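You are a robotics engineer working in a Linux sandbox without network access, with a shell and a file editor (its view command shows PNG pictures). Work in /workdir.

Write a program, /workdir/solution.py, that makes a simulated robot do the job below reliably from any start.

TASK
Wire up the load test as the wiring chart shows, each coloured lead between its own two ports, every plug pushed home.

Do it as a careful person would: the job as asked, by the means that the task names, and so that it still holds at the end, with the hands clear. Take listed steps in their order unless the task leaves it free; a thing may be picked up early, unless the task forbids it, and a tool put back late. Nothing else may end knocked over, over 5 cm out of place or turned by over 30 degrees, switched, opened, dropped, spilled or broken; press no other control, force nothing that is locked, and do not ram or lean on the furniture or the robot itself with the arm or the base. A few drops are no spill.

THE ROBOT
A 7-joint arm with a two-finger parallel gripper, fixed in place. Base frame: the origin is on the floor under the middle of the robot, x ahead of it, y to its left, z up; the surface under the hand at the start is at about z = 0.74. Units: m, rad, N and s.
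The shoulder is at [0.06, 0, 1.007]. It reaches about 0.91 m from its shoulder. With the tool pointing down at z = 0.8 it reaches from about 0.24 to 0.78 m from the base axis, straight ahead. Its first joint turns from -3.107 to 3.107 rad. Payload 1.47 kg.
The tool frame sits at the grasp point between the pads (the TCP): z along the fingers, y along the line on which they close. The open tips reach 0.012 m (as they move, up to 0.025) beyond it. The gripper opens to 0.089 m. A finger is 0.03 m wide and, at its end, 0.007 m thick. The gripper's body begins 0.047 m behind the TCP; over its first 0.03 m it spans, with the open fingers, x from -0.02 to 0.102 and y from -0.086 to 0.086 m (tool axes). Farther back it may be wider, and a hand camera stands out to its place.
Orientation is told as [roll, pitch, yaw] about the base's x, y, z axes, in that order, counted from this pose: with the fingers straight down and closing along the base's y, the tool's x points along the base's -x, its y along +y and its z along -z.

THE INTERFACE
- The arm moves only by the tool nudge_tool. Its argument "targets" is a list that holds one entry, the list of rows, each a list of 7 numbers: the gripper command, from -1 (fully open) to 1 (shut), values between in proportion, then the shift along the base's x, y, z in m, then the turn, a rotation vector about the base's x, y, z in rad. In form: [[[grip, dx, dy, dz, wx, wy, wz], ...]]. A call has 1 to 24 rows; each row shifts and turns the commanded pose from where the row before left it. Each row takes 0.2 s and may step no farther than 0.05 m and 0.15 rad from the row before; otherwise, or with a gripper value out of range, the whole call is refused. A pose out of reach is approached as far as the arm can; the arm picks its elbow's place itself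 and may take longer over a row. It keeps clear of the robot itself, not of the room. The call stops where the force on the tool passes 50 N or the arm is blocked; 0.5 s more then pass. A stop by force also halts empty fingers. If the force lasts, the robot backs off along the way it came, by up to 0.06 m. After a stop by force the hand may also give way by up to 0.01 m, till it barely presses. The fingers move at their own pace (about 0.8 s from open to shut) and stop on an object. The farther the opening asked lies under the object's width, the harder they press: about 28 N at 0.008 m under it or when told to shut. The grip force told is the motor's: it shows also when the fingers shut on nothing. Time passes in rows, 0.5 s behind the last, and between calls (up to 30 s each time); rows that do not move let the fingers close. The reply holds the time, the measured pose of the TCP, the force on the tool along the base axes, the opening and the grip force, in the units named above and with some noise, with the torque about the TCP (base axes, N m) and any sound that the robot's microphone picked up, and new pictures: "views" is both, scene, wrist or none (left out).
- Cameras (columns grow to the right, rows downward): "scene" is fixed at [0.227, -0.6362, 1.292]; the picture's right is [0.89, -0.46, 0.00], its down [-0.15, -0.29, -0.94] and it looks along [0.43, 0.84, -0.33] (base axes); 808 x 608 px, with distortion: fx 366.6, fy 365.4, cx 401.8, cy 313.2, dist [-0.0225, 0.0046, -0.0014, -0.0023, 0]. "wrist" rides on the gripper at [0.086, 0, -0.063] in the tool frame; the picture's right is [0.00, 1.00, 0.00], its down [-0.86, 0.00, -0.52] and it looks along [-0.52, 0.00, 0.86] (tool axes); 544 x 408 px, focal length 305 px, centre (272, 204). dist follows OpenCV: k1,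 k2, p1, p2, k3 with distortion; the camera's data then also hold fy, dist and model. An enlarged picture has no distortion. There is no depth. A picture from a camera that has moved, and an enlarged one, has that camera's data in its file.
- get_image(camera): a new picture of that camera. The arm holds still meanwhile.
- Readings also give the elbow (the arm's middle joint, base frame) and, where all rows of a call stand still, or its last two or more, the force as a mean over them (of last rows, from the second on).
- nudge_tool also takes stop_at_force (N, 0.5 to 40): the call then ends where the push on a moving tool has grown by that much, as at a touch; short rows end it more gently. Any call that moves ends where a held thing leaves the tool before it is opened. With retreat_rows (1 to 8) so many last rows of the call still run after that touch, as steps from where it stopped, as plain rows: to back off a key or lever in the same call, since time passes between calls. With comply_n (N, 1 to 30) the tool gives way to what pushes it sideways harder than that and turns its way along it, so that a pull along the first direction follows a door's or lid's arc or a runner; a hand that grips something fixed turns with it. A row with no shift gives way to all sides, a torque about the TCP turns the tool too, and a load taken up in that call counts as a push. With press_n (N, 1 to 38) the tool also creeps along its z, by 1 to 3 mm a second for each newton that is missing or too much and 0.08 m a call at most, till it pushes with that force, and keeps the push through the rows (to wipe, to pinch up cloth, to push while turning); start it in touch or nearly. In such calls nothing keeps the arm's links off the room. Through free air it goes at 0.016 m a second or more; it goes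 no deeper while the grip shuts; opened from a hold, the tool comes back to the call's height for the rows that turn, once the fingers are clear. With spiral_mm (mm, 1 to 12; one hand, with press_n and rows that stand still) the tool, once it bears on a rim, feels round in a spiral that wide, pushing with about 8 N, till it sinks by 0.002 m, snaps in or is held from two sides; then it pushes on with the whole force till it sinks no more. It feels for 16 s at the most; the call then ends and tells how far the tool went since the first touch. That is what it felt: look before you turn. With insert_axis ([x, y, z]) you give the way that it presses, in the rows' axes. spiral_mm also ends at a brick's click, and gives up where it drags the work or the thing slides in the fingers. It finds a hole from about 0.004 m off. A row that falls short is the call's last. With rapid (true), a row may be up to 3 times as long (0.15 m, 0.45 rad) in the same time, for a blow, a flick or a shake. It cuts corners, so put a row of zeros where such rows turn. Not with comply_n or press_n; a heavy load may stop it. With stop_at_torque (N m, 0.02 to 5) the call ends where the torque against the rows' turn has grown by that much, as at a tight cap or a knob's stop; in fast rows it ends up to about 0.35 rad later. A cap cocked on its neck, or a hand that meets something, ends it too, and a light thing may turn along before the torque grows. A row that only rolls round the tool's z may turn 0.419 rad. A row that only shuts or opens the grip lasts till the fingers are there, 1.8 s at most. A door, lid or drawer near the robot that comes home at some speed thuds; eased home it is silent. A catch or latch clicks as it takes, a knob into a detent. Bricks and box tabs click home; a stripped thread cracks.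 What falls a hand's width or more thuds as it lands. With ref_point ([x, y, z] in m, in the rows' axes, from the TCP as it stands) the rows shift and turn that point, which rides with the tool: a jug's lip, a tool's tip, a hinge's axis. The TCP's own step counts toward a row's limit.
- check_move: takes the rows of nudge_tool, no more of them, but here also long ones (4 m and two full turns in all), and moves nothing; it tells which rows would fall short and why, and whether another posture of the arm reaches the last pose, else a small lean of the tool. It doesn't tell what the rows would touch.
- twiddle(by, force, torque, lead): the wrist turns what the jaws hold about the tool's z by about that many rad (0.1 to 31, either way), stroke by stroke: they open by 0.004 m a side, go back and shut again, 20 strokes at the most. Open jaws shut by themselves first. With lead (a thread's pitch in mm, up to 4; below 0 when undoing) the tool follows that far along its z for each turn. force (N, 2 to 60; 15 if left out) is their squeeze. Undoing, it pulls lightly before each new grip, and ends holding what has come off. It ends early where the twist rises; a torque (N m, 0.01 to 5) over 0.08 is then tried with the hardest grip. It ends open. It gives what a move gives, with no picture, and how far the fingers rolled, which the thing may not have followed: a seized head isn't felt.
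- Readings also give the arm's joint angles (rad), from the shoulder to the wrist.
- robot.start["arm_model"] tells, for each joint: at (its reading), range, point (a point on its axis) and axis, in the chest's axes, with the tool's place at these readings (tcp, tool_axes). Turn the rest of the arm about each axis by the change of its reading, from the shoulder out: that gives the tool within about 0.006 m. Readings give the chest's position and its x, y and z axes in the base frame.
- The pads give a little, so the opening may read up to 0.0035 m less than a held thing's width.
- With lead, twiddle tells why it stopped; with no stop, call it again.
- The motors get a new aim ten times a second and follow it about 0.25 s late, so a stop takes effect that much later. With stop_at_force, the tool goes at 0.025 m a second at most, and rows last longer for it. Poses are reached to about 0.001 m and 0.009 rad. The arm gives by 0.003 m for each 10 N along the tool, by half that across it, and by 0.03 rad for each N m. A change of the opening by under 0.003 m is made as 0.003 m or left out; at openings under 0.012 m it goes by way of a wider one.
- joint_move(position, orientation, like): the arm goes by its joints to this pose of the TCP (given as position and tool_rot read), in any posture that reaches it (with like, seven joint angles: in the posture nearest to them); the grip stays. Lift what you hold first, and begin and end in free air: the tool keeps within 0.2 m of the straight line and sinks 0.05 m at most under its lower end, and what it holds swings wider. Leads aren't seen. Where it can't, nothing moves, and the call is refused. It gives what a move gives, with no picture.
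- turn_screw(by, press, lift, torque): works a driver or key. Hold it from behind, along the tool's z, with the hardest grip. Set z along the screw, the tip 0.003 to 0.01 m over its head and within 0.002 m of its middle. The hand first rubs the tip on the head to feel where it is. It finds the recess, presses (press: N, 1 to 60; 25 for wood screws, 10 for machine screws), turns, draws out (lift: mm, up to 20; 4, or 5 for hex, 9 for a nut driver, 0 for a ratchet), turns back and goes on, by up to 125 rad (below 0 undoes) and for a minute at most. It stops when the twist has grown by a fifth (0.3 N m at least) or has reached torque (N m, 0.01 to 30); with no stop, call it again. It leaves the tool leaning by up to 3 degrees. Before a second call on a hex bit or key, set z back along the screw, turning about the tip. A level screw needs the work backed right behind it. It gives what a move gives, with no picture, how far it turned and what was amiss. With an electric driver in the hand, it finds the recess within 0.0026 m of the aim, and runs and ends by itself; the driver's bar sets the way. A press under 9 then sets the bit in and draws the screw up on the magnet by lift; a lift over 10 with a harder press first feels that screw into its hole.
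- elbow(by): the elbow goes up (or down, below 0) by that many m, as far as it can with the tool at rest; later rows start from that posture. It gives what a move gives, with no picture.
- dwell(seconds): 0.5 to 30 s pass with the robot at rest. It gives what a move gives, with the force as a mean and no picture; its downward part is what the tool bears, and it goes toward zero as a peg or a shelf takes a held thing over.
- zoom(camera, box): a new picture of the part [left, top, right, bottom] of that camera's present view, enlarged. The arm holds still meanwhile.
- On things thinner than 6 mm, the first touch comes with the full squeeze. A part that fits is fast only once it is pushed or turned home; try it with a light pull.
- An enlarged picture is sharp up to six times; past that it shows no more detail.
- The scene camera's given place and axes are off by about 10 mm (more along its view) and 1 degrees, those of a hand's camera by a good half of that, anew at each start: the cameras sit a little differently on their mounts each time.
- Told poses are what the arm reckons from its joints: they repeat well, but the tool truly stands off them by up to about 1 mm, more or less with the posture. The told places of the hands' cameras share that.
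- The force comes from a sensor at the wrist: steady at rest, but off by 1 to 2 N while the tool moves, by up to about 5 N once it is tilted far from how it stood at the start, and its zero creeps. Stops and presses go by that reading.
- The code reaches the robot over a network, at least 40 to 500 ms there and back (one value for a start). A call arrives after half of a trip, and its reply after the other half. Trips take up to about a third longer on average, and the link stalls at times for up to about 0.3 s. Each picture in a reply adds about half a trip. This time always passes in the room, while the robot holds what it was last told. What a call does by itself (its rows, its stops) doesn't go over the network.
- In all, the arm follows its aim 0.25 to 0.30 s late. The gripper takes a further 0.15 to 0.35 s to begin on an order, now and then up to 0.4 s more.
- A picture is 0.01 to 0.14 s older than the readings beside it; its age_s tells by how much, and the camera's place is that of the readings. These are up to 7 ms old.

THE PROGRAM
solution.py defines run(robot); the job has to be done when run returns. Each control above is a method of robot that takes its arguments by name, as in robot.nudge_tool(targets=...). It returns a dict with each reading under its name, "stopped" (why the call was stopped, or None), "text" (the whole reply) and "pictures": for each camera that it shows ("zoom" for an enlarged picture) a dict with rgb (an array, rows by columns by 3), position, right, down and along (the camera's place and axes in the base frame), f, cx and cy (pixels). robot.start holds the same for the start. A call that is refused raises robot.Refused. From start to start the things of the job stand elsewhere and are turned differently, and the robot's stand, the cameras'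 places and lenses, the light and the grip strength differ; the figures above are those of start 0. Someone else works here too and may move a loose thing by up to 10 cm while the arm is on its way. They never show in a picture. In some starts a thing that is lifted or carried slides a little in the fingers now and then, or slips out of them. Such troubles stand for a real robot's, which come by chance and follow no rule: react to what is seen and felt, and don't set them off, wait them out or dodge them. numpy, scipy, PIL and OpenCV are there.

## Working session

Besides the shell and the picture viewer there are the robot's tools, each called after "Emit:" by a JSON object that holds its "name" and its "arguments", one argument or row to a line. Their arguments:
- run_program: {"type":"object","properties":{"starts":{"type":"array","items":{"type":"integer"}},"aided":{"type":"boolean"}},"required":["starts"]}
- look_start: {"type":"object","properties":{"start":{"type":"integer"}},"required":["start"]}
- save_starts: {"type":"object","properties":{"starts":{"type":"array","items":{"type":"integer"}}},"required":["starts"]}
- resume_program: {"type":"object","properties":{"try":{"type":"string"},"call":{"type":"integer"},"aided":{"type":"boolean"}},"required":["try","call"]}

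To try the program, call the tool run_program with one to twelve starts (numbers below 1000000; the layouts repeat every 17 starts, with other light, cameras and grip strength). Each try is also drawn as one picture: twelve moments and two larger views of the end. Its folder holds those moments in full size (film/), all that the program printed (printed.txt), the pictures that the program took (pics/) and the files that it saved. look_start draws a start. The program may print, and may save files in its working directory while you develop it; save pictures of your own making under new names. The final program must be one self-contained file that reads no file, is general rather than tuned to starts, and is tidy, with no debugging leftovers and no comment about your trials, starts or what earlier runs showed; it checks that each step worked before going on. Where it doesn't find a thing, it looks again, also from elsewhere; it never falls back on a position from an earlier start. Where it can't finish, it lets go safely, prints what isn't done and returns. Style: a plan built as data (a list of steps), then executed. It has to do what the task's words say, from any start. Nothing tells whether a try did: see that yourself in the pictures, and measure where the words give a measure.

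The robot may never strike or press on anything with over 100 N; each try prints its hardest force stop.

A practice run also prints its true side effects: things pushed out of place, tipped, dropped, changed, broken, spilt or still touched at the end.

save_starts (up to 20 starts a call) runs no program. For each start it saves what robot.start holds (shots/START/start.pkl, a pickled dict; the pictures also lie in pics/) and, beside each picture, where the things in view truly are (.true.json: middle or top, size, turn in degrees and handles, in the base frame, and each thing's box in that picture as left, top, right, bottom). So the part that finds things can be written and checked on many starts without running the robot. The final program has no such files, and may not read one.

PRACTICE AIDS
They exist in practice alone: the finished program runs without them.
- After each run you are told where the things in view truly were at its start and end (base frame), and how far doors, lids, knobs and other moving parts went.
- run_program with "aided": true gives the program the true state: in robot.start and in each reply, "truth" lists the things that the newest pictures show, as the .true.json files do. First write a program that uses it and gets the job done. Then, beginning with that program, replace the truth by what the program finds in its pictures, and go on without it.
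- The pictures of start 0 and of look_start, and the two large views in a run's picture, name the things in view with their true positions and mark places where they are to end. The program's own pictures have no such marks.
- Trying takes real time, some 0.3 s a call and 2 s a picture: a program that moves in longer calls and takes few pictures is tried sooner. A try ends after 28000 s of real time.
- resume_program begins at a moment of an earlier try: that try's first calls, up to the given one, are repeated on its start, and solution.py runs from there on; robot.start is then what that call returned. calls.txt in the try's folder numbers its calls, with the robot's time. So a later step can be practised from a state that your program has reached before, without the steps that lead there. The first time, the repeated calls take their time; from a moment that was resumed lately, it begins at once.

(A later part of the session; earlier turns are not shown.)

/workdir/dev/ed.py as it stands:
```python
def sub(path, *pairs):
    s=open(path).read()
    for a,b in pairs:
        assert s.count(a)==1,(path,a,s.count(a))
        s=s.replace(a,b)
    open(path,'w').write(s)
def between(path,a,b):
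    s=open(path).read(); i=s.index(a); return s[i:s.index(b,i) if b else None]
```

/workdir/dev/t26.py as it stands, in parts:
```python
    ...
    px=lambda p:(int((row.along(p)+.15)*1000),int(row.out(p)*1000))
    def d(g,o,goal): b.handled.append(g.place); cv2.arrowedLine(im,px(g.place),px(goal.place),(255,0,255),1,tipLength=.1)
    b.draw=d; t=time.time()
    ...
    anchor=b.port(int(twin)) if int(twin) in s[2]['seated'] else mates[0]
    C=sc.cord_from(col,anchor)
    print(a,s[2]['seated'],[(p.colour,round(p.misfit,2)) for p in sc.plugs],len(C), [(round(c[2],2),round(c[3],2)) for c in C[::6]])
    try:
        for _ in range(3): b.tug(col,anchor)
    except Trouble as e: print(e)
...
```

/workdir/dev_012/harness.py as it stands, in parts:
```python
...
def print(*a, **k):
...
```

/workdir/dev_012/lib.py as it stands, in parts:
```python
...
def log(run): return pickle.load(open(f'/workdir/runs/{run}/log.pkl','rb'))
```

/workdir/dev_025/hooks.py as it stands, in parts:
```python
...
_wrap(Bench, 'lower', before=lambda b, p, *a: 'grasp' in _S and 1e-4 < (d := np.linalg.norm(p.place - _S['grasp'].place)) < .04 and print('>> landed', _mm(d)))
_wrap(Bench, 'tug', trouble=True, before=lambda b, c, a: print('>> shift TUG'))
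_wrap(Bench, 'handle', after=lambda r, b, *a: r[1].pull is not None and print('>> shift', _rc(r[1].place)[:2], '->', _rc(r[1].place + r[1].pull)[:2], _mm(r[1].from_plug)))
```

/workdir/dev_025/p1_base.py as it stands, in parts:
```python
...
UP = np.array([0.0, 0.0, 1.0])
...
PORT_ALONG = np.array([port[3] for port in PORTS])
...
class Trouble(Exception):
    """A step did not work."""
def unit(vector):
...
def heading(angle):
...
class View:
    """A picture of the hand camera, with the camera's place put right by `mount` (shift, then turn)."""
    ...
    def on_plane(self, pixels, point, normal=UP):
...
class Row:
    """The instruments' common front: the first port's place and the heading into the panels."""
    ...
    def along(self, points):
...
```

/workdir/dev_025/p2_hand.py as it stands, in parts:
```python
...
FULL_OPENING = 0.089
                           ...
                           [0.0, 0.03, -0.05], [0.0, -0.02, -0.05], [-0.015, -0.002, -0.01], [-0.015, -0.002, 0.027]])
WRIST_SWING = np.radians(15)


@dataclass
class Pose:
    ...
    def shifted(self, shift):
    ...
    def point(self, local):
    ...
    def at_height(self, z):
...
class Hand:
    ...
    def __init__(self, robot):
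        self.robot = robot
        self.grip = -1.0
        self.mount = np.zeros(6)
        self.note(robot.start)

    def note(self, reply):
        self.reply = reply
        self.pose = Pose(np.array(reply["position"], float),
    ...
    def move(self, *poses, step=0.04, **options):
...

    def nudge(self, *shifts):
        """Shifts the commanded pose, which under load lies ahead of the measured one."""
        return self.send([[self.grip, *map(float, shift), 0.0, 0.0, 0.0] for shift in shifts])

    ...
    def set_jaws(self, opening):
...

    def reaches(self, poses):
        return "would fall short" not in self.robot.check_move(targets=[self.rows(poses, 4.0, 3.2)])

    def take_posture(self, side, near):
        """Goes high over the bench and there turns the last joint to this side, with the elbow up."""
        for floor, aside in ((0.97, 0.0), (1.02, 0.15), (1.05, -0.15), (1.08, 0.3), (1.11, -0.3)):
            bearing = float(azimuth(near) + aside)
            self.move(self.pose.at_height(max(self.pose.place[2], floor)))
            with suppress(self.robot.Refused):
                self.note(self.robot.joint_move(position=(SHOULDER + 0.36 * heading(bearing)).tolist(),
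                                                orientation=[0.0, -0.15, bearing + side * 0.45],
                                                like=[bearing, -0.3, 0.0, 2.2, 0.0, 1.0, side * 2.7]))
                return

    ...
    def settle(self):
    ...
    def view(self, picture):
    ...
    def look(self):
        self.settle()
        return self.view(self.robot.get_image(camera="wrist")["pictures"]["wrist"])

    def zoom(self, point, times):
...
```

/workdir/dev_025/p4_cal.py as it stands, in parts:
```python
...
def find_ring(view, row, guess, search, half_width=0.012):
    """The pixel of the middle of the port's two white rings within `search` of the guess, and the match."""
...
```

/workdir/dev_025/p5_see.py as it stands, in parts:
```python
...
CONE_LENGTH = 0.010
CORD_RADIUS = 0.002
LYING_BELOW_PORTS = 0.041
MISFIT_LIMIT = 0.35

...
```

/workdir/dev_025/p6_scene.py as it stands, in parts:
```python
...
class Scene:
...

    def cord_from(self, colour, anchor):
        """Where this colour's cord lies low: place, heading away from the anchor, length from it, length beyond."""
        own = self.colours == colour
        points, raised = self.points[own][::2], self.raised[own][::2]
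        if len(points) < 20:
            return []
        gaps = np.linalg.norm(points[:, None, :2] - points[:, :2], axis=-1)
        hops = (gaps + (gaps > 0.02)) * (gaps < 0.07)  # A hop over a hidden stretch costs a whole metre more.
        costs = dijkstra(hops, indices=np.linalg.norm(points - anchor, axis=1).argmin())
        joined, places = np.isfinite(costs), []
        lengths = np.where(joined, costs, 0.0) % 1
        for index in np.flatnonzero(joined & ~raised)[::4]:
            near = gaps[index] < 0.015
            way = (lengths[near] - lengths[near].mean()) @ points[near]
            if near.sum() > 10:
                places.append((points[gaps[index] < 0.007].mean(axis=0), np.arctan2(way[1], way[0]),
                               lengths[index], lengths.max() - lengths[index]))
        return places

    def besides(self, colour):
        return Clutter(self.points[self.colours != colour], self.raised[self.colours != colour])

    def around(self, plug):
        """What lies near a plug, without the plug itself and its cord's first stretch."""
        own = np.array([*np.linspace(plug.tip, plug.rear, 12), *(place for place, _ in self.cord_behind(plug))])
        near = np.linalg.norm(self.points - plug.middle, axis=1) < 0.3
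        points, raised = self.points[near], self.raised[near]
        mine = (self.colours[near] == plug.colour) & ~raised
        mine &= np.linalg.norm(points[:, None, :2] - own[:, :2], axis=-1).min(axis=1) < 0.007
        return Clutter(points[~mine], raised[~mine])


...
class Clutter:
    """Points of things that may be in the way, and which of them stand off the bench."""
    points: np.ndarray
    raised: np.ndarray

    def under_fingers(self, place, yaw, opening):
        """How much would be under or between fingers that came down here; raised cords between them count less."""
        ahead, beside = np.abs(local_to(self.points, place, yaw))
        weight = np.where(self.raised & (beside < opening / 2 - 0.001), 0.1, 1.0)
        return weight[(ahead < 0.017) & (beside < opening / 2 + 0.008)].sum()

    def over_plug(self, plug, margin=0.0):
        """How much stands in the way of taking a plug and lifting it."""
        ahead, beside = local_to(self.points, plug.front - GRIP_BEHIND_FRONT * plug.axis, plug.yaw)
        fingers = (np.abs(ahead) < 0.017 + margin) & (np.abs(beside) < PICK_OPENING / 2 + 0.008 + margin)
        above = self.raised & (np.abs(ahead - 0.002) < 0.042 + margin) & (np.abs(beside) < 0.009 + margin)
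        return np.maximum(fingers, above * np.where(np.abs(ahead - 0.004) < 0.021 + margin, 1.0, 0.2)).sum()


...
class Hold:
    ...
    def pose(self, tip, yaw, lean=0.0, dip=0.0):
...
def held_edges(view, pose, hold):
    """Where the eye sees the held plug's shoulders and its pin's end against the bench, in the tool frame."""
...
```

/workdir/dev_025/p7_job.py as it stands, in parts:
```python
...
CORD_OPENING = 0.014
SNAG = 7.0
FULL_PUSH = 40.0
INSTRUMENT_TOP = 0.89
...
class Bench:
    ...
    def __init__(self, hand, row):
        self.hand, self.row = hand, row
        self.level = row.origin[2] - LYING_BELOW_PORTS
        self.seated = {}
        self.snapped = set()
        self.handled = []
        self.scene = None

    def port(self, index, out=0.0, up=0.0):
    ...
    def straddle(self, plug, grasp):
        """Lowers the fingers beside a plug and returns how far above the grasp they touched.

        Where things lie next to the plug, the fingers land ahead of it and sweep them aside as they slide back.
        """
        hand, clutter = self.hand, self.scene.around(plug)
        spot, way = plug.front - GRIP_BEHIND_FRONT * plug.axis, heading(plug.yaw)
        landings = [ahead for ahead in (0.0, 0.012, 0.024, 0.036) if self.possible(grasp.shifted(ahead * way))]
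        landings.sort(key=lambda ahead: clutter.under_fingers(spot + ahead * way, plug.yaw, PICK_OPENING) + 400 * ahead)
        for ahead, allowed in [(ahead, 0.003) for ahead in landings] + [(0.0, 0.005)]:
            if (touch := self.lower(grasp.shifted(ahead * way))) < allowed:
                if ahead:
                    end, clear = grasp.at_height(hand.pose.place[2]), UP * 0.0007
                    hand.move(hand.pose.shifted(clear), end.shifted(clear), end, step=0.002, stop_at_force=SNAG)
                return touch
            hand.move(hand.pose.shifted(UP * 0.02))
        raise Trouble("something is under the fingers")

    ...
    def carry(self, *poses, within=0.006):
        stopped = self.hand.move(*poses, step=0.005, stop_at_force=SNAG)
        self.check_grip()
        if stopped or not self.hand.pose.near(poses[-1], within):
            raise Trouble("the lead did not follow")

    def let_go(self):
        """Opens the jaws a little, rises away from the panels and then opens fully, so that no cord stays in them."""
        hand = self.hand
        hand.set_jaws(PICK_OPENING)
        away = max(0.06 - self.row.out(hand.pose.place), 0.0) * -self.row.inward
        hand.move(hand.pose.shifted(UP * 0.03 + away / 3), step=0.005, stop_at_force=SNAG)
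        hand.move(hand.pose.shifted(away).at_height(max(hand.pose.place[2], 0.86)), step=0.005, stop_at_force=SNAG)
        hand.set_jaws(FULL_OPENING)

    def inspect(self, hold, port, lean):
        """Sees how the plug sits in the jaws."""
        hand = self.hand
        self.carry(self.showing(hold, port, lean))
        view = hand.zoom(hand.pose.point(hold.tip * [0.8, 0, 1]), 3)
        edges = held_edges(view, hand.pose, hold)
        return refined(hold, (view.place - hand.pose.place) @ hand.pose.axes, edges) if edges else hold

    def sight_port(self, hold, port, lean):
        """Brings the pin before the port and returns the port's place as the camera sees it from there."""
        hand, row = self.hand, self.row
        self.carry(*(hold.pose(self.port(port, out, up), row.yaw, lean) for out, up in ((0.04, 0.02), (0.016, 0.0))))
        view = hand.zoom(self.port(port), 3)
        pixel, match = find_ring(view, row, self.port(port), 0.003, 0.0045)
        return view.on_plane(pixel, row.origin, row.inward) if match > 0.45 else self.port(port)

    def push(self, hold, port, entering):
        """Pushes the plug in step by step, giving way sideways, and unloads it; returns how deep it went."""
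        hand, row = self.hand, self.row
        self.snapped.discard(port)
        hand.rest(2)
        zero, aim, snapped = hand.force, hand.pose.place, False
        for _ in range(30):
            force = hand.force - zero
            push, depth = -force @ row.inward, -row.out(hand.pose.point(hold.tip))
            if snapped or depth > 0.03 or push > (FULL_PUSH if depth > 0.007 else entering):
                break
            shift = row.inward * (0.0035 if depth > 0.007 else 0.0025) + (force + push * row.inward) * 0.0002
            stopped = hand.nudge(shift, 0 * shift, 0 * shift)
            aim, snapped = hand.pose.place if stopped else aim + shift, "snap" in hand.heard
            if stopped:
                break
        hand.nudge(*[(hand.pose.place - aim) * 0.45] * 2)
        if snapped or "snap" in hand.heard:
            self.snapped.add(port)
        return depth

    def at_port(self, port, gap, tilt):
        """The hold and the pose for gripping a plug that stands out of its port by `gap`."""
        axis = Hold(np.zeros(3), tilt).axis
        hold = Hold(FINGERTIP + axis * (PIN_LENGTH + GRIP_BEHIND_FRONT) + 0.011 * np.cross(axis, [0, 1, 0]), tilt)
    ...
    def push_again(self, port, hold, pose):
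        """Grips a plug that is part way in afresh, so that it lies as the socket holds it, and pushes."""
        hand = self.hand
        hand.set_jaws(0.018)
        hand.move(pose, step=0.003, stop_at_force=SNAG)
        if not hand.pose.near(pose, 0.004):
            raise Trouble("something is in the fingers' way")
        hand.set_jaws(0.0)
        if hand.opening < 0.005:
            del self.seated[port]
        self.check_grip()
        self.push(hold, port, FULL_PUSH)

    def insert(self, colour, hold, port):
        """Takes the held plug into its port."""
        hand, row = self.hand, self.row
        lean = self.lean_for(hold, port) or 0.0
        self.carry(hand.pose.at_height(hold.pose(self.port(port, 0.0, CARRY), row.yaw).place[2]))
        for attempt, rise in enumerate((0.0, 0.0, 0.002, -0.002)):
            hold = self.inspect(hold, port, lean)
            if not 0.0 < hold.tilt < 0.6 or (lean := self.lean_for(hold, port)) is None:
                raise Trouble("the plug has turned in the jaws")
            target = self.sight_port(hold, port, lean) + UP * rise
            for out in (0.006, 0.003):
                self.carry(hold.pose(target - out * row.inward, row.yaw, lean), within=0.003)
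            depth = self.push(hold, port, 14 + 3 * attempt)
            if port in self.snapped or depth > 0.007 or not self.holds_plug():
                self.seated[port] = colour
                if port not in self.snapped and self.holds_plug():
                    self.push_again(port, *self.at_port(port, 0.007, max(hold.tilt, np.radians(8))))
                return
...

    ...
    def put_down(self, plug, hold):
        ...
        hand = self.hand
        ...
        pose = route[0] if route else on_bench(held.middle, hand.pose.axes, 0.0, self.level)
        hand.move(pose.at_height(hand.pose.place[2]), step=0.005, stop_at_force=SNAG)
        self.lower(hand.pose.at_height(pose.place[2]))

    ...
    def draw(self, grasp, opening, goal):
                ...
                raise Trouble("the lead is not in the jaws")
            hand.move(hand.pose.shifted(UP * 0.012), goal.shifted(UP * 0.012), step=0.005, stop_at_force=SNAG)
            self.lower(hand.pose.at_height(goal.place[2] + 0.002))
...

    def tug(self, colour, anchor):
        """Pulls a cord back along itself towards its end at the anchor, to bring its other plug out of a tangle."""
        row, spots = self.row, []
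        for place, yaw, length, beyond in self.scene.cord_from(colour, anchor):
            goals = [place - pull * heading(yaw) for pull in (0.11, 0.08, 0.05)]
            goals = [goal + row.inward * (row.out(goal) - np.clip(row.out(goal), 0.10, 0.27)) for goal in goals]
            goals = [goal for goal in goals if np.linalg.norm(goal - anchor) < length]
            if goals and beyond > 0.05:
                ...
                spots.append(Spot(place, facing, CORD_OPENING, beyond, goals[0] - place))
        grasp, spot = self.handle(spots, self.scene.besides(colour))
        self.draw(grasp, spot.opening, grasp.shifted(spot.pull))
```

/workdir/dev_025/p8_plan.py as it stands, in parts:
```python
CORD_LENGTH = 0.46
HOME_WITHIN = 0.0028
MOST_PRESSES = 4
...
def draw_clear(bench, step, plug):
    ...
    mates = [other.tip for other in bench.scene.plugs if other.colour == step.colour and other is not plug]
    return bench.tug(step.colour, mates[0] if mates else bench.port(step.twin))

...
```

```bash
cd /workdir && cat > dev/e40.py <<'E'
exec(open('dev/ed.py').read())
sub('dev/p2_hand.py',
('WRIST_SWING = np.radians(15)\n', 'WRIST_SWING = np.radians(15)\nSNAG = 7.0\n'),
('''        self.note(robot.start)

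''', '''        self.note(robot.start)
        self.idle_force = self.force

'''),
('''    def reaches(self, poses):''', '''    def rise(self, z):
        """Takes the empty hand up gently. A cord that has caught on a finger is given slack, so that it drops off."""
        for _ in range(6):
            pull = (self.force - self.idle_force) * [1, 1, 0]
            if np.linalg.norm(pull) > 1.5:
                self.creep(self.pose.shifted(0.025 * unit(pull)))
            elif self.pose.place[2] < z - 0.005:
                self.creep(self.pose.at_height(z))

    def reaches(self, poses):'''),
('''    def nudge(self, *shifts):''', '''    def creep(self, *poses, step=0.005):
        """Moves slowly and stops where something holds the hand back."""
        return self.move(*poses, step=step, stop_at_force=SNAG)

    def nudge(self, *shifts):'''),
('''        """Goes high over the bench and there turns the last joint to this side, with the elbow up."""
''', '''        """Goes high over the bench and there turns the last joint to this side, with the elbow up."""
        if self.reply["stopped"]:
            self.rise(0.97)
'''),
('''        self.settle()
        return self.view(self.robot.get_image''', '''        self.settle()
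        self.idle_force = self.force
        return self.view(self.robot.get_image'''),
)
sub('dev/p5_see.py', ('MISFIT_LIMIT = 0.35', 'MISFIT_LIMIT = 0.27'))
sub('dev/p7_job.py',
('SNAG = 7.0\n', ''),
('hand.move(hand.pose.shifted(clear), end.shifted(clear), end, step=0.002, stop_at_force=SNAG)', 'hand.creep(hand.pose.shifted(clear), end.shifted(clear), end, step=0.002)'),
('self.hand.move(*poses, step=0.005, stop_at_force=SNAG)', 'self.hand.creep(*poses)'),
('''        hand.move(hand.pose.shifted(UP * 0.03 + away / 3), step=0.005, stop_at_force=SNAG)
        hand.move(hand.pose.shifted(away).at_height(max(hand.pose.place[2], 0.86)), step=0.005, stop_at_force=SNAG)
        hand.set_jaws(FULL_OPENING)
''', '''        hand.creep(hand.pose.shifted(UP * 0.03 + away / 3))
        hand.creep(hand.pose.shifted(away).at_height(max(hand.pose.place[2], 0.86)))
        for opening in (0.05, FULL_OPENING):
            hand.rise(0.86)
            hand.set_jaws(opening)
        hand.rise(0.95)
'''),
('hand.move(pose, step=0.003, stop_at_force=SNAG)', 'hand.creep(pose, step=0.003)'),
('hand.move(pose.at_height(hand.pose.place[2]), step=0.005, stop_at_force=SNAG)', 'hand.creep(pose.at_height(hand.pose.place[2]))'),
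('hand.move(hand.pose.shifted(UP * 0.012), goal.shifted(UP * 0.012), step=0.005, stop_at_force=SNAG)', 'hand.creep(hand.pose.shifted(UP * 0.012), goal.shifted(UP * 0.012))'),
('''        self.handled = []
''', '''        self.handled = []
        self.doubts = 0
'''),
('''        """Sees how the plug sits in the jaws."""''', '''        """Sees how the plug sits in the jaws. A pin that is not found has moved, unless none is found any more."""'''),
('''        edges = held_edges(view, hand.pose, hold)
''', '''        edges = held_edges(view, hand.pose, hold)
        self.doubts = self.doubts + 1 if len(edges) < 2 else 0
        if self.doubts in (1, 2):
            raise Trouble("the plug has moved in the jaws")
'''),
('''        pixel, match = find_ring(view, row, self.port(port), 0.003, 0.0045)
        return view.on_plane(pixel, row.origin, row.inward) if match > 0.45 else self.port(port)
''', '''        for search in (0.003, 0.011):
            pixel, match = find_ring(view, row, self.port(port), search, 0.0045)
            if match > 0.55:
                return view.on_plane(pixel, row.origin, row.inward)
        return self.port(port)
'''),
)
E
python dev/e40.py && cat > dev/t35.py <<'E'
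exec(open('dev/lib2.py').read())
import glob
for d in sorted(glob.glob('runs/0[12][256]_start*')):
    run=d[5:]
    if run[:3] not in ('012','016','025'): continue
    L=log(run); E=pickle.load(open(d+'/events.pkl','rb')); e=E[0][2]; row=Row(e['origin'],e['yaw'])
    for x in E:
        if x[0]!='port': continue
        i=x[1]-1
        if 'zoom' not in L[i][2].get('pictures',{}): continue
        v=View(L[i][2]['pictures']['zoom'],e['mount'])
        p=np.array([r for n,k,r in L[:i] if 'position' in r][-1]['position'])
        port=row.point(PORT_ALONG[np.abs(PORT_ALONG-row.along(p)).argmin()])
        res=[]
        for s in (0.003,0.011):
            px,m=find_ring(v,row,port,s,0.0045); q=v.on_plane(px,row.origin,row.inward)-port
            res.append((round(m,2),round(q@row.right*1e3,1),round(q[2]*1e3,1)))
        if res[0][0]<.62 or abs(res[0][2]-res[1][2])>.3: print(run,i,np.array(res).tolist())
E
python dev/t35.py
```

```text
012_start23 347 [[0.6, -0.3, -0.6], [0.6, -0.3, -0.6]]
012_start23 490 [[0.58, -0.3, -0.6], [0.58, -0.3, -0.6]]
012_start27 95 [[0.58, -0.2, -0.2], [0.58, -0.2, -0.2]]
012_start29 240 [[0.54, -0.0, 3.0], [0.63, -0.1, 3.5]]
016_start50 743 [[0.54, 0.0, -0.4], [0.54, 0.0, -0.4]]
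025_start53 427 [[0.6, -0.2, -0.1], [0.6, -0.2, -0.1]]
025_start57 757 [[0.47, -0.2, -0.5], [0.47, -0.2, -0.5]]
025_start61 365 [[0.14, -1.7, -0.8], [0.5, -1.1, -7.5]]
025_start61 475 [[0.14, 2.9, -2.7], [0.62, -1.2, -7.3]]
025_start61 490 [[0.17, 0.6, -1.3], [0.57, -1.3, -7.3]]
025_start61 507 [[0.16, 0.8, -1.0], [0.56, -1.1, -7.1]]
025_start61 524 [[0.15, 0.3, -1.0], [0.54, -1.3, -7.4]]
```

```bash
cd /workdir && cat > dev/e41.py <<'E'
exec(open('dev/ed.py').read())
sub('dev/p7_job.py',
('''        for search in (0.003, 0.011):
            pixel, match = find_ring(view, row, self.port(port), search, 0.0045)
            if match > 0.55:
                return view.on_plane(pixel, row.origin, row.inward)
        return self.port(port)
''', '''        pixel, match = find_ring(view, row, self.port(port), 0.011, 0.0045)
        return view.on_plane(pixel, row.origin, row.inward) if match > 0.45 else self.port(port)
'''),
('''            target = self.sight_port(hold, port, lean) + UP * rise
            for out in (0.006, 0.003):
                self.carry(hold.pose(target - out * row.inward, row.yaw, lean), within=0.003)
''', '''            target = self.sight_port(hold, port, lean)
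            for out in np.array([0.0055, 0.0025]) + np.linalg.norm(target - self.port(port)):
                self.carry(hold.pose(target + UP * rise - out * row.inward, row.yaw, lean), within=0.003)
'''),
('''        """Pushes the plug in step by step, giving way sideways, and unloads it; returns how deep it went."""''',
 '''        """Pushes the plug in step by step, giving way sideways, and unloads it; returns how deep it went.

        A socket keeps the plug on its axis, so a hand that strays from that axis has missed it.
        """'''),
('''        zero, aim, snapped = hand.force, hand.pose.place, False
''', '''        zero, start, aim, snapped = hand.force, hand.pose.place, hand.pose.place, False
'''),
('''            if snapped or depth > 0.03 or push > (FULL_PUSH if depth > 0.007 else entering):
''', '''            strayed = np.linalg.norm(np.cross(hand.pose.place - start, row.inward)) > 0.0035 + 0.0001 * push
            if snapped or strayed or depth > 0.03 or push > (FULL_PUSH if depth > 0.007 else entering):
'''),
('''            self.snapped.add(port)
        return depth
''', '''            self.snapped.add(port)
        elif strayed:
            self.carry(hand.pose.shifted(-0.02 * row.inward))
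            raise Trouble("the plug has moved in the jaws")
        return depth
'''),
)
E
cat > dev/t36.py <<'E'
import re,glob,numpy as np
out=[]
for f in sorted(glob.glob('runs/0[12][256]_start*/out.txt')):
    if f[5:8] not in ('012','016','025'): continue
    P=[];n=0
    for l in open(f):
        m=re.match(r'\s+\[(\d+)\].*?-> \[(\S+), (\S+), (\S+)\]',l)
        if m: n=m[1]; z=float(m[4])*1e3
        if l.startswith('>> push '): P.append([float(x) for x in re.search(r'd (\S+) r (\S+) u (\S+)  F (\S+) r (\S+) u (\S+)',l).groups()]+[z])
        if l.startswith('>> pushed'):
            P=np.array(P); s=np.hypot(P[:,1]-P[0,1],P[:,6]-P[0,6])-0.1*P[:,3]; k=s.argmax()
            out.append((round(float(s[k]),1),f[5:16],n,l.strip(),P[k].tolist())); P=[]
out.sort(reverse=True)
for o in out[:14]: print(o)
E
python dev/t36.py
```

```text
(7.4, '025_start57', '777', '>> pushed False 25.6', [25.5, 1.0, -9.1, 12.9, 0.9, -2.0, 797.6999999999999])
(2.7, '012_start29', '503', '>> pushed True 21.5', [8.2, -0.5, -2.7, 2.2, -1.3, -2.4, 808.3000000000001])
(2.6, '012_start29', '455', '>> pushed True 22.2', [12.0, -0.3, -2.8, 4.9, -0.2, -3.3, 807.5])
(2.5, '025_start59', '511', '>> pushed True 18.0', [3.7, 0.1, -1.6, 2.1, 1.5, -2.9, 805.4])
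(2.4, '016_start39', '493', '>> pushed True 22.2', [15.4, -0.0, -2.9, 5.1, -0.3, -1.7, 806.0])
(2.2, '016_start39', '315', '>> pushed True 21.0', [15.7, 0.3, -2.5, 3.8, 1.2, -3.2, 807.4])
(2.2, '016_start39', '257', '>> pushed True 21.0', [8.1, 0.2, -2.2, 2.7, 0.9, -2.4, 808.1])
(2.2, '016_start39', '197', '>> pushed True 21.5', [8.6, 0.2, -2.2, 1.9, 0.2, -3.0, 807.4])
(2.2, '012_start29', '76', '>> pushed True 21.5', [15.0, -0.8, -3.0, 3.8, -0.8, -1.1, 807.9])
(2.2, '012_start27', '109', '>> pushed True 15.8', [2.7, -2.9, 0.4, 1.4, -2.4, -0.0, 807.8])
(2.2, '012_start24', '331', '>> pushed True 18.6', [12.3, 0.1, -2.1, 3.6, 0.2, -2.0, 805.3000000000001])
(2.1, '016_start39', '550', '>> pushed True 20.5', [7.9, 0.1, -2.4, 2.0, -0.4, -3.7, 807.2])
(2.1, '012_start29', '549', '>> pushed True 20.8', [11.3, -0.7, -2.7, 4.9, -0.1, -1.8, 807.1])
(2.0, '016_start39', '611', '>> pushed True 21.5', [14.6, 0.1, -2.7, 4.8, 0.2, -2.0, 806.9])
```

```bash
cd /workdir && python - <<'E'
s=open('dev/e41.py').read().replace("""            self.carry(hand.pose.shifted(-0.02 * row.inward))
            raise Trouble("the plug has moved""","""            raise Trouble("the plug has moved""")
open('dev/e41.py','w').write(s)
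E
python dev/e41.py && cat > dev/e42.py <<'E'
exec(open('dev/ed.py').read())
s=open('dev/p6_scene.py').read()
a=s.index('    def cord_from('); b=s.index('    def around(')
s=s[:a]+'''    def cord_from(self, colour, anchor):
        """Places on this colour's cord, each with the heading towards its far end and the length of cord up to there."""
        points = self.points[self.colours == colour][::2]
        if len(points) < 20:
            return []
        gaps = np.linalg.norm(points[:, None, :2] - points[:, :2], axis=-1)
        hops = (gaps + (gaps > 0.02)) * (gaps < 0.07)  # A hop over a hidden stretch costs a whole metre more.
        costs = dijkstra(hops, indices=np.linalg.norm(points - anchor, axis=1).argmin())
        joined = np.flatnonzero(np.isfinite(costs))
        beyond = dijkstra(hops, indices=joined[(costs[joined] % 1).argmax()])
        places = []
        for index in joined[::3]:
            near = gaps[index] < 0.017
            if near.sum() > 10 and points[index, 2] < self.level + 0.028:
                spread = (points[near] - points[near].mean(axis=0))[:, :2]
                way = np.linalg.svd(spread)[2][0]
                way *= -np.sign((beyond[near] % 1) @ spread @ way)
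                places.append((points[gaps[index] < 0.007].mean(axis=0), np.arctan2(way[1], way[0]), beyond[index] % 1))
        return places

    def along_cord(self, colour):
        return Clutter(self.points, self.raised, self.colours == colour)

'''+s[b:]
open('dev/p6_scene.py','w').write(s)
sub('dev/p6_scene.py',
('''    """Points of things that may be in the way, and which of them stand off the bench."""
    points: np.ndarray
    raised: np.ndarray
''','''    """Points of things that may be in the way, which of them stand off the bench, and which are to be gripped."""
    points: np.ndarray
    raised: np.ndarray
    wanted: np.ndarray = False
'''),
('''        weight = np.where(self.raised & (beside < opening / 2 - 0.001), 0.1, 1.0)
        return weight[(ahead < 0.017) & (beside < opening / 2 + 0.008)].sum()
''','''        between = beside < opening / 2 - 0.001
        weight = np.where(self.raised & between, 0.1, 1.0) * ~(self.wanted & between)
        return weight[(ahead < 0.017) & (beside < opening / 2 + 0.008)].sum()
'''))
sub('dev/p7_job.py',
('for place, yaw, length, beyond in self.scene.cord_from', 'for place, yaw, beyond in self.scene.cord_from'),
('np.linalg.norm(goal - anchor) < length]', 'np.linalg.norm(goal - anchor) < CORD_LENGTH - beyond]'),
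('self.scene.besides(colour)', 'self.scene.along_cord(colour)'))
sub('dev/p8_plan.py', ('CORD_LENGTH = 0.46\n', ''))
sub('dev/p5_see.py', ('CORD_RADIUS = 0.002\n', 'CORD_RADIUS = 0.002\nCORD_LENGTH = 0.46\n'))
sub('dev/t26.py', (', [(round(c[2],2),round(c[3],2)) for c in C[::6]]', ''), ("print(a,s[2]['seated'],","print(a,"),
 ("(255,0,255),1,tipLength=.1)","(255,0,255),2 if len(b.handled)==1 else 1,tipLength=.1)"))
E
python dev/e42.py && python dev/t26.py 025_start57:806:orange:10 025_start57:939:orange:10 025_start57:972:orange:10 025_start57:1002:orange:10 025_start57:1111:orange:10 025_start57:1199:orange:10 025_start57:1448:orange:10 025_start57:2206:orange:10 025_start61:1176:blue:11 025_start62:842:blue:11 | cut -c1-100
```

```text
025_start57:806:orange:10 [('orange', np.float64(0.03)), ('black', np.float64(0.02))] 58
025_start57:939:orange:10 [('orange', np.float64(0.03))] 58
025_start57:972:orange:10 [] 30
025_start57:1002:orange:10 [] 64
025_start57:1111:orange:10 [] 29
025_start57:1199:orange:10 [] 50
025_start57:1448:orange:10 [('orange', np.float64(0.05))] 78
025_start57:2206:orange:10 [('orange', np.float64(0.03))] 0
the lead lies where the hand cannot take it
025_start61:1176:blue:11 [('blue', np.float64(0.08))] 101
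025_start62:842:blue:11 [('blue', np.float64(0.02))] 99
```

View /workdir/v/a.png

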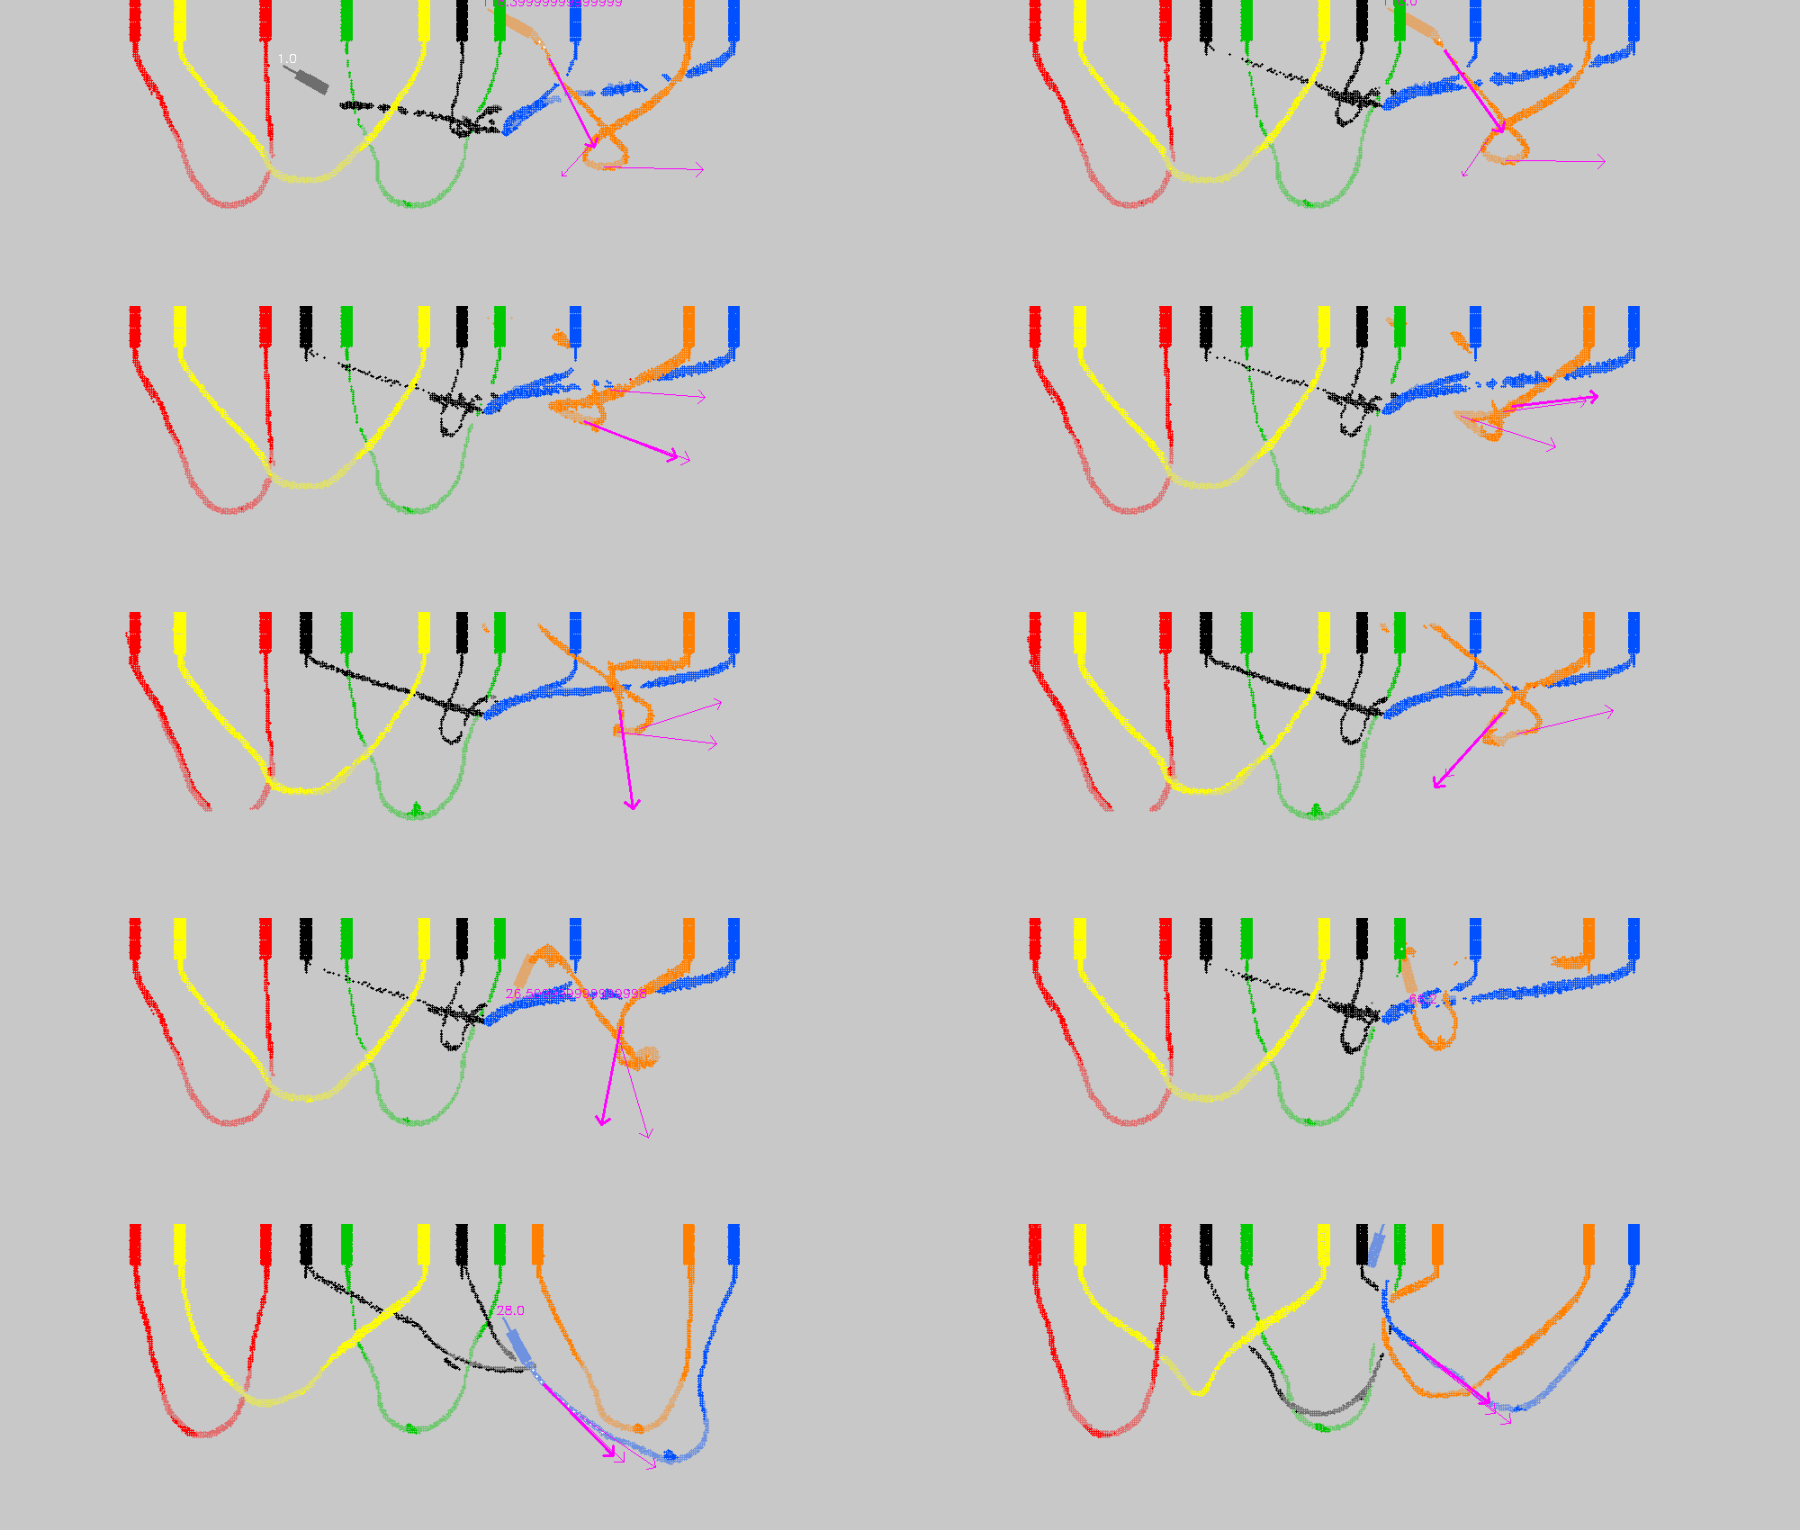

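```bash
cd /workdir && cat > dev/e43.py <<'E'
exec(open('dev/ed.py').read())
sub('dev/p6_scene.py',
('''    def cord_from(self, colour, anchor):
        """Places on this colour's cord, each with the heading towards its far end and the length of cord up to there."""
''','''    def cord_from(self, colour, anchor, plug):
        """Places on a cord, each with the heading towards its far end (at the plug, if seen) and the length to it."""
'''),
('''        joined = np.flatnonzero(np.isfinite(costs))
        beyond = dijkstra(hops, indices=joined[(costs[joined] % 1).argmax()])
        places = []
        for index in joined[::3]:
''','''        farness = -np.linalg.norm(points - plug.tip, axis=1) if plug else np.where(np.isfinite(costs), costs, 0.0) % 1
        beyond = dijkstra(hops, indices=farness.argmax())
        places = []
        for index in np.flatnonzero(np.isfinite(beyond))[::3]:
'''))
sub('dev/p7_job.py',
('def tug(self, colour, anchor):','def tug(self, colour, anchor, plug):'),
('cord_from(colour, anchor):','cord_from(colour, anchor, plug):'),
('''            goals = [place - pull * heading(yaw) for pull in (0.11, 0.08, 0.05)]
''','''            goals = [place - pull * unit(heading(yaw) + 0.5 * row.inward) for pull in (0.11, 0.08, 0.05)]
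'''))
sub('dev/p8_plan.py', ('else bench.port(step.twin))', 'else bench.port(step.twin), plug)'))
sub('dev/hooks.py', ("lambda b, c, a: print('>> shift TUG')","lambda b, *a: print('>> shift TUG')"))
sub('dev/t26.py', ('C=sc.cord_from(col,anchor)',"pl=([p for p in sc.plugs if p.colour==col] or [None])[-1]; C=sc.cord_from(col,anchor,pl)"),('b.tug(col,anchor)','b.tug(col,anchor,pl)'))
E
python dev/e43.py && python dev/t26.py 025_start57:806:orange:10 025_start57:972:orange:10 025_start57:1002:orange:10 025_start57:1448:orange:10 025_start57:2206:orange:10 025_start61:1176:blue:11 | cut -c1-100; python dev/mkx.py 025_start62 852 'hand.grip = 1.0; hand.idle_force = np.array([0.8, 0.5, -0.5]); bench.let_go(); hand.look(); bench.survey(0)'
```

```text
025_start57:806:orange:10 [('orange', np.float64(0.03)), ('black', np.float64(0.02))] 58
025_start57:972:orange:10 [] 30
025_start57:1002:orange:10 [] 64
025_start57:1448:orange:10 [('orange', np.float64(0.05))] 78
025_start57:2206:orange:10 [('orange', np.float64(0.03))] 32
025_start61:1176:blue:11 [('blue', np.float64(0.08))] 101

def run(robot):
    hand = Hand(robot)
    hand.mount = np.array([0.003730049983590435, 0.005314992129863063, 0.002922257932228346, -0.007730289102544797, -0.0017825350705259566, 0.002472337385619379])
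    bench = Bench(hand, Row(np.array([0.1731876507021945, 0.7530462314706678, 0.7867003204821128]), 0.7858312917201961))
    plan = make_plan(('red', 'yellow', 'red', 'black', 'green', 'yellow', 'black', 'green', 'orange', 'blue', 'orange', 'blue'))
    bench.seated = {4: 'green', 2: 'red', 1: 'yellow', 0: 'red', 3: 'black', 7: 'green', 8: 'orange', 11: 'blue', 10: 'orange', 5: 'yellow', 6: 'black'}
    bench.snapped = set(bench.seated)
    hand.grip = 1.0; hand.idle_force = np.array([0.8, 0.5, -0.5]); bench.let_go(); hand.look(); bench.survey(0)
    print(plan)
```

View /workdir/v/a.png

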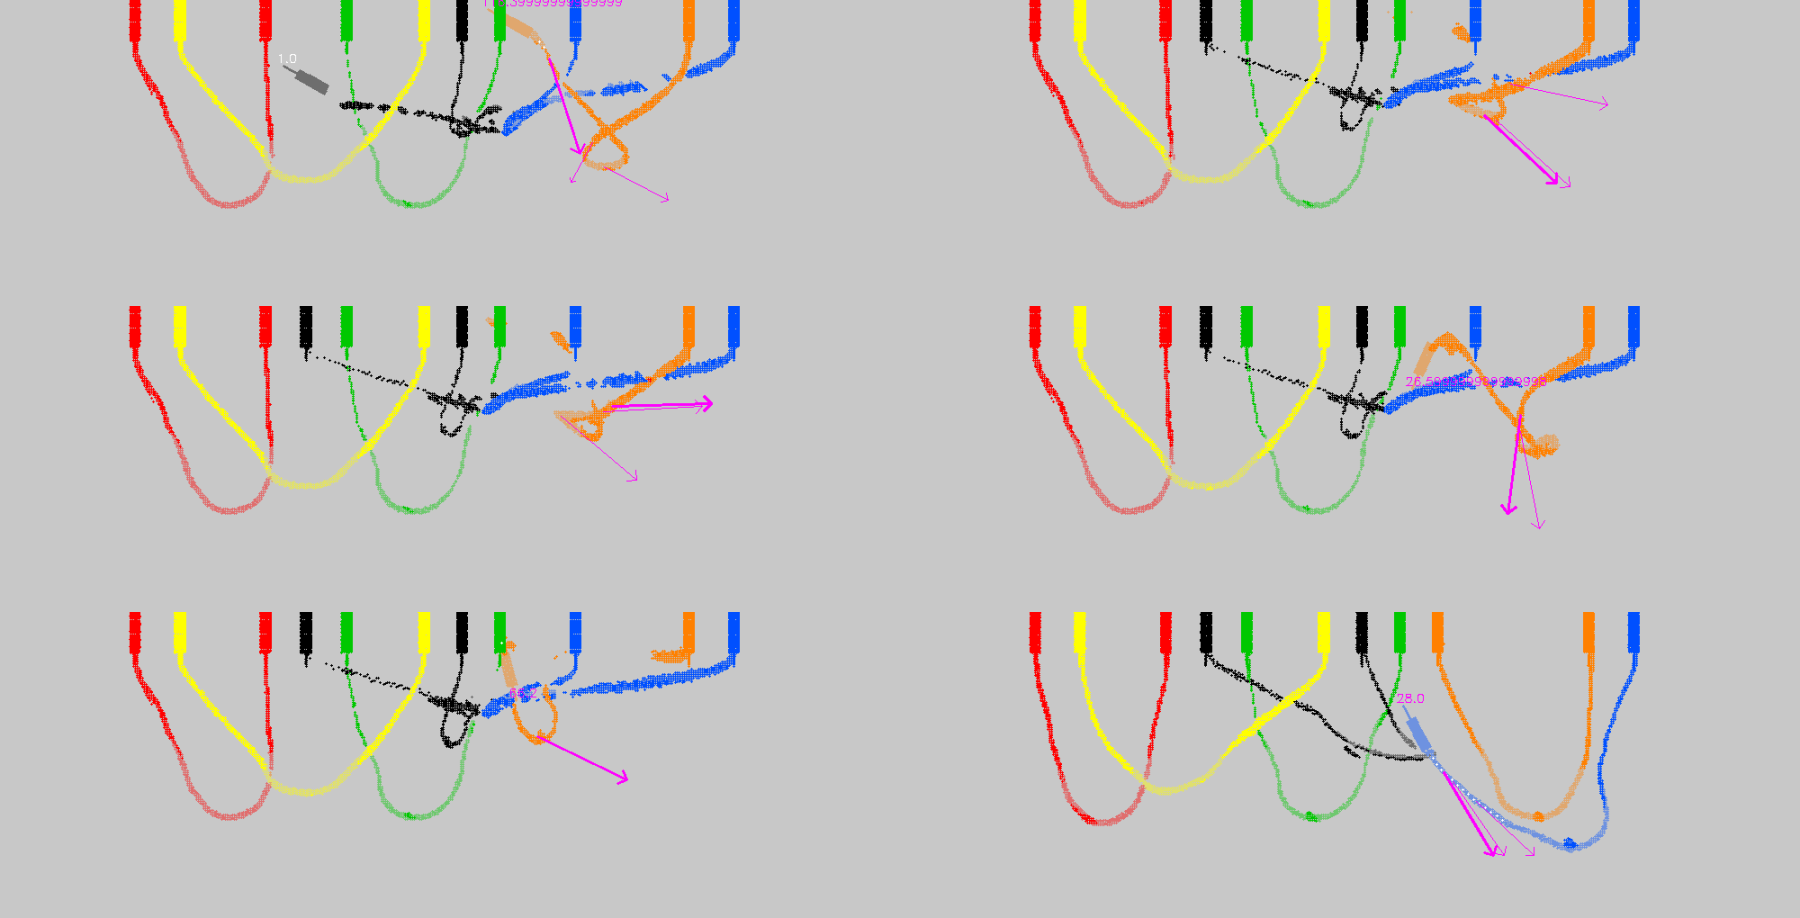

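```bash
cd /workdir && grep -E '^ *85[0-4]\b' runs/025_start62/calls.txt | cut -c1-200
```

```text
850 1377.3 s nudge_tool
851 1379.1 s nudge_tool
852 1379.9 s nudge_tool
853 1381.2 s nudge_tool
854 1383.0 s nudge_tool
```

Emit:
{"name": "resume_program", "arguments": {
  "try": "025_start62",
  "call": 852
}}

```text
start 62: the program ran to its end; ended at 1422 s after 28 calls; force stops 0; side effects: none; picture: runs/026_start62/film.png
truly, at the start (base frame, m): red lead middle [0.163, 0.474, 0.742]; red plug middle [0.183, 0.613, 0.746], turned -25.0 degrees; red plug middle [0.245, 0.592, 0.746], turned -24.0 degrees; yellow lead middle [0.006, 0.553, 0.742]; yellow plug middle [0.051, 0.688, 0.746], turned -32.0 degrees; yellow plug middle [0.109, 0.652, 0.746], turned -32.0 degrees; black lead middle [0.377, 0.259, 0.743]; black plug middle [0.419, 0.395, 0.746], turned -30.0 degrees; black plug middle [0.478, 0.36, 0.746], turned -34.0 degrees; green lead middle [0.215, 0.458, 0.744]; green plug middle [0.34, 0.528, 0.746], turned -75.0 degrees; green plug middle [0.357, 0.461, 0.746], turned -70.0 degrees; orange lead middle [0.442, 0.03, 0.742]; orange plug middle [0.487, 0.165, 0.746], turned -32.0 degrees; orange plug middle [0.545, 0.129, 0.746], turned -32.0 degrees; blue lead middle [0.413, 0.203, 0.743]
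truly, at the end (base frame, m): red lead middle [0.125, 0.595, 0.761]; red plug middle [0.163, 0.743, 0.786], turned -45.0 degrees; red plug middle [0.267, 0.642, 0.786], turned -45.0 degrees; yellow lead middle [0.217, 0.54, 0.771]; yellow plug middle [0.391, 0.517, 0.786], turned -45.0 degrees; yellow plug middle [0.2, 0.709, 0.786], turned -45.0 degrees; black lead middle [0.327, 0.436, 0.766]; black plug middle [0.299, 0.61, 0.786], turned -44.0 degrees; black plug middle [0.42, 0.487, 0.786], turned -44.0 degrees; green lead middle [0.301, 0.425, 0.757]; green plug middle [0.33, 0.578, 0.786], turned -45.0 degrees; green plug middle [0.451, 0.458, 0.786], turned -45.0 degrees; orange lead middle [0.433, 0.298, 0.76]; orange plug middle [0.48, 0.428, 0.786], turned -45.0 degrees; orange plug middle [0.599, 0.31, 0.786], turned -46.0 degrees; blue lead middle [0.467, 0.219, 0.751]
```

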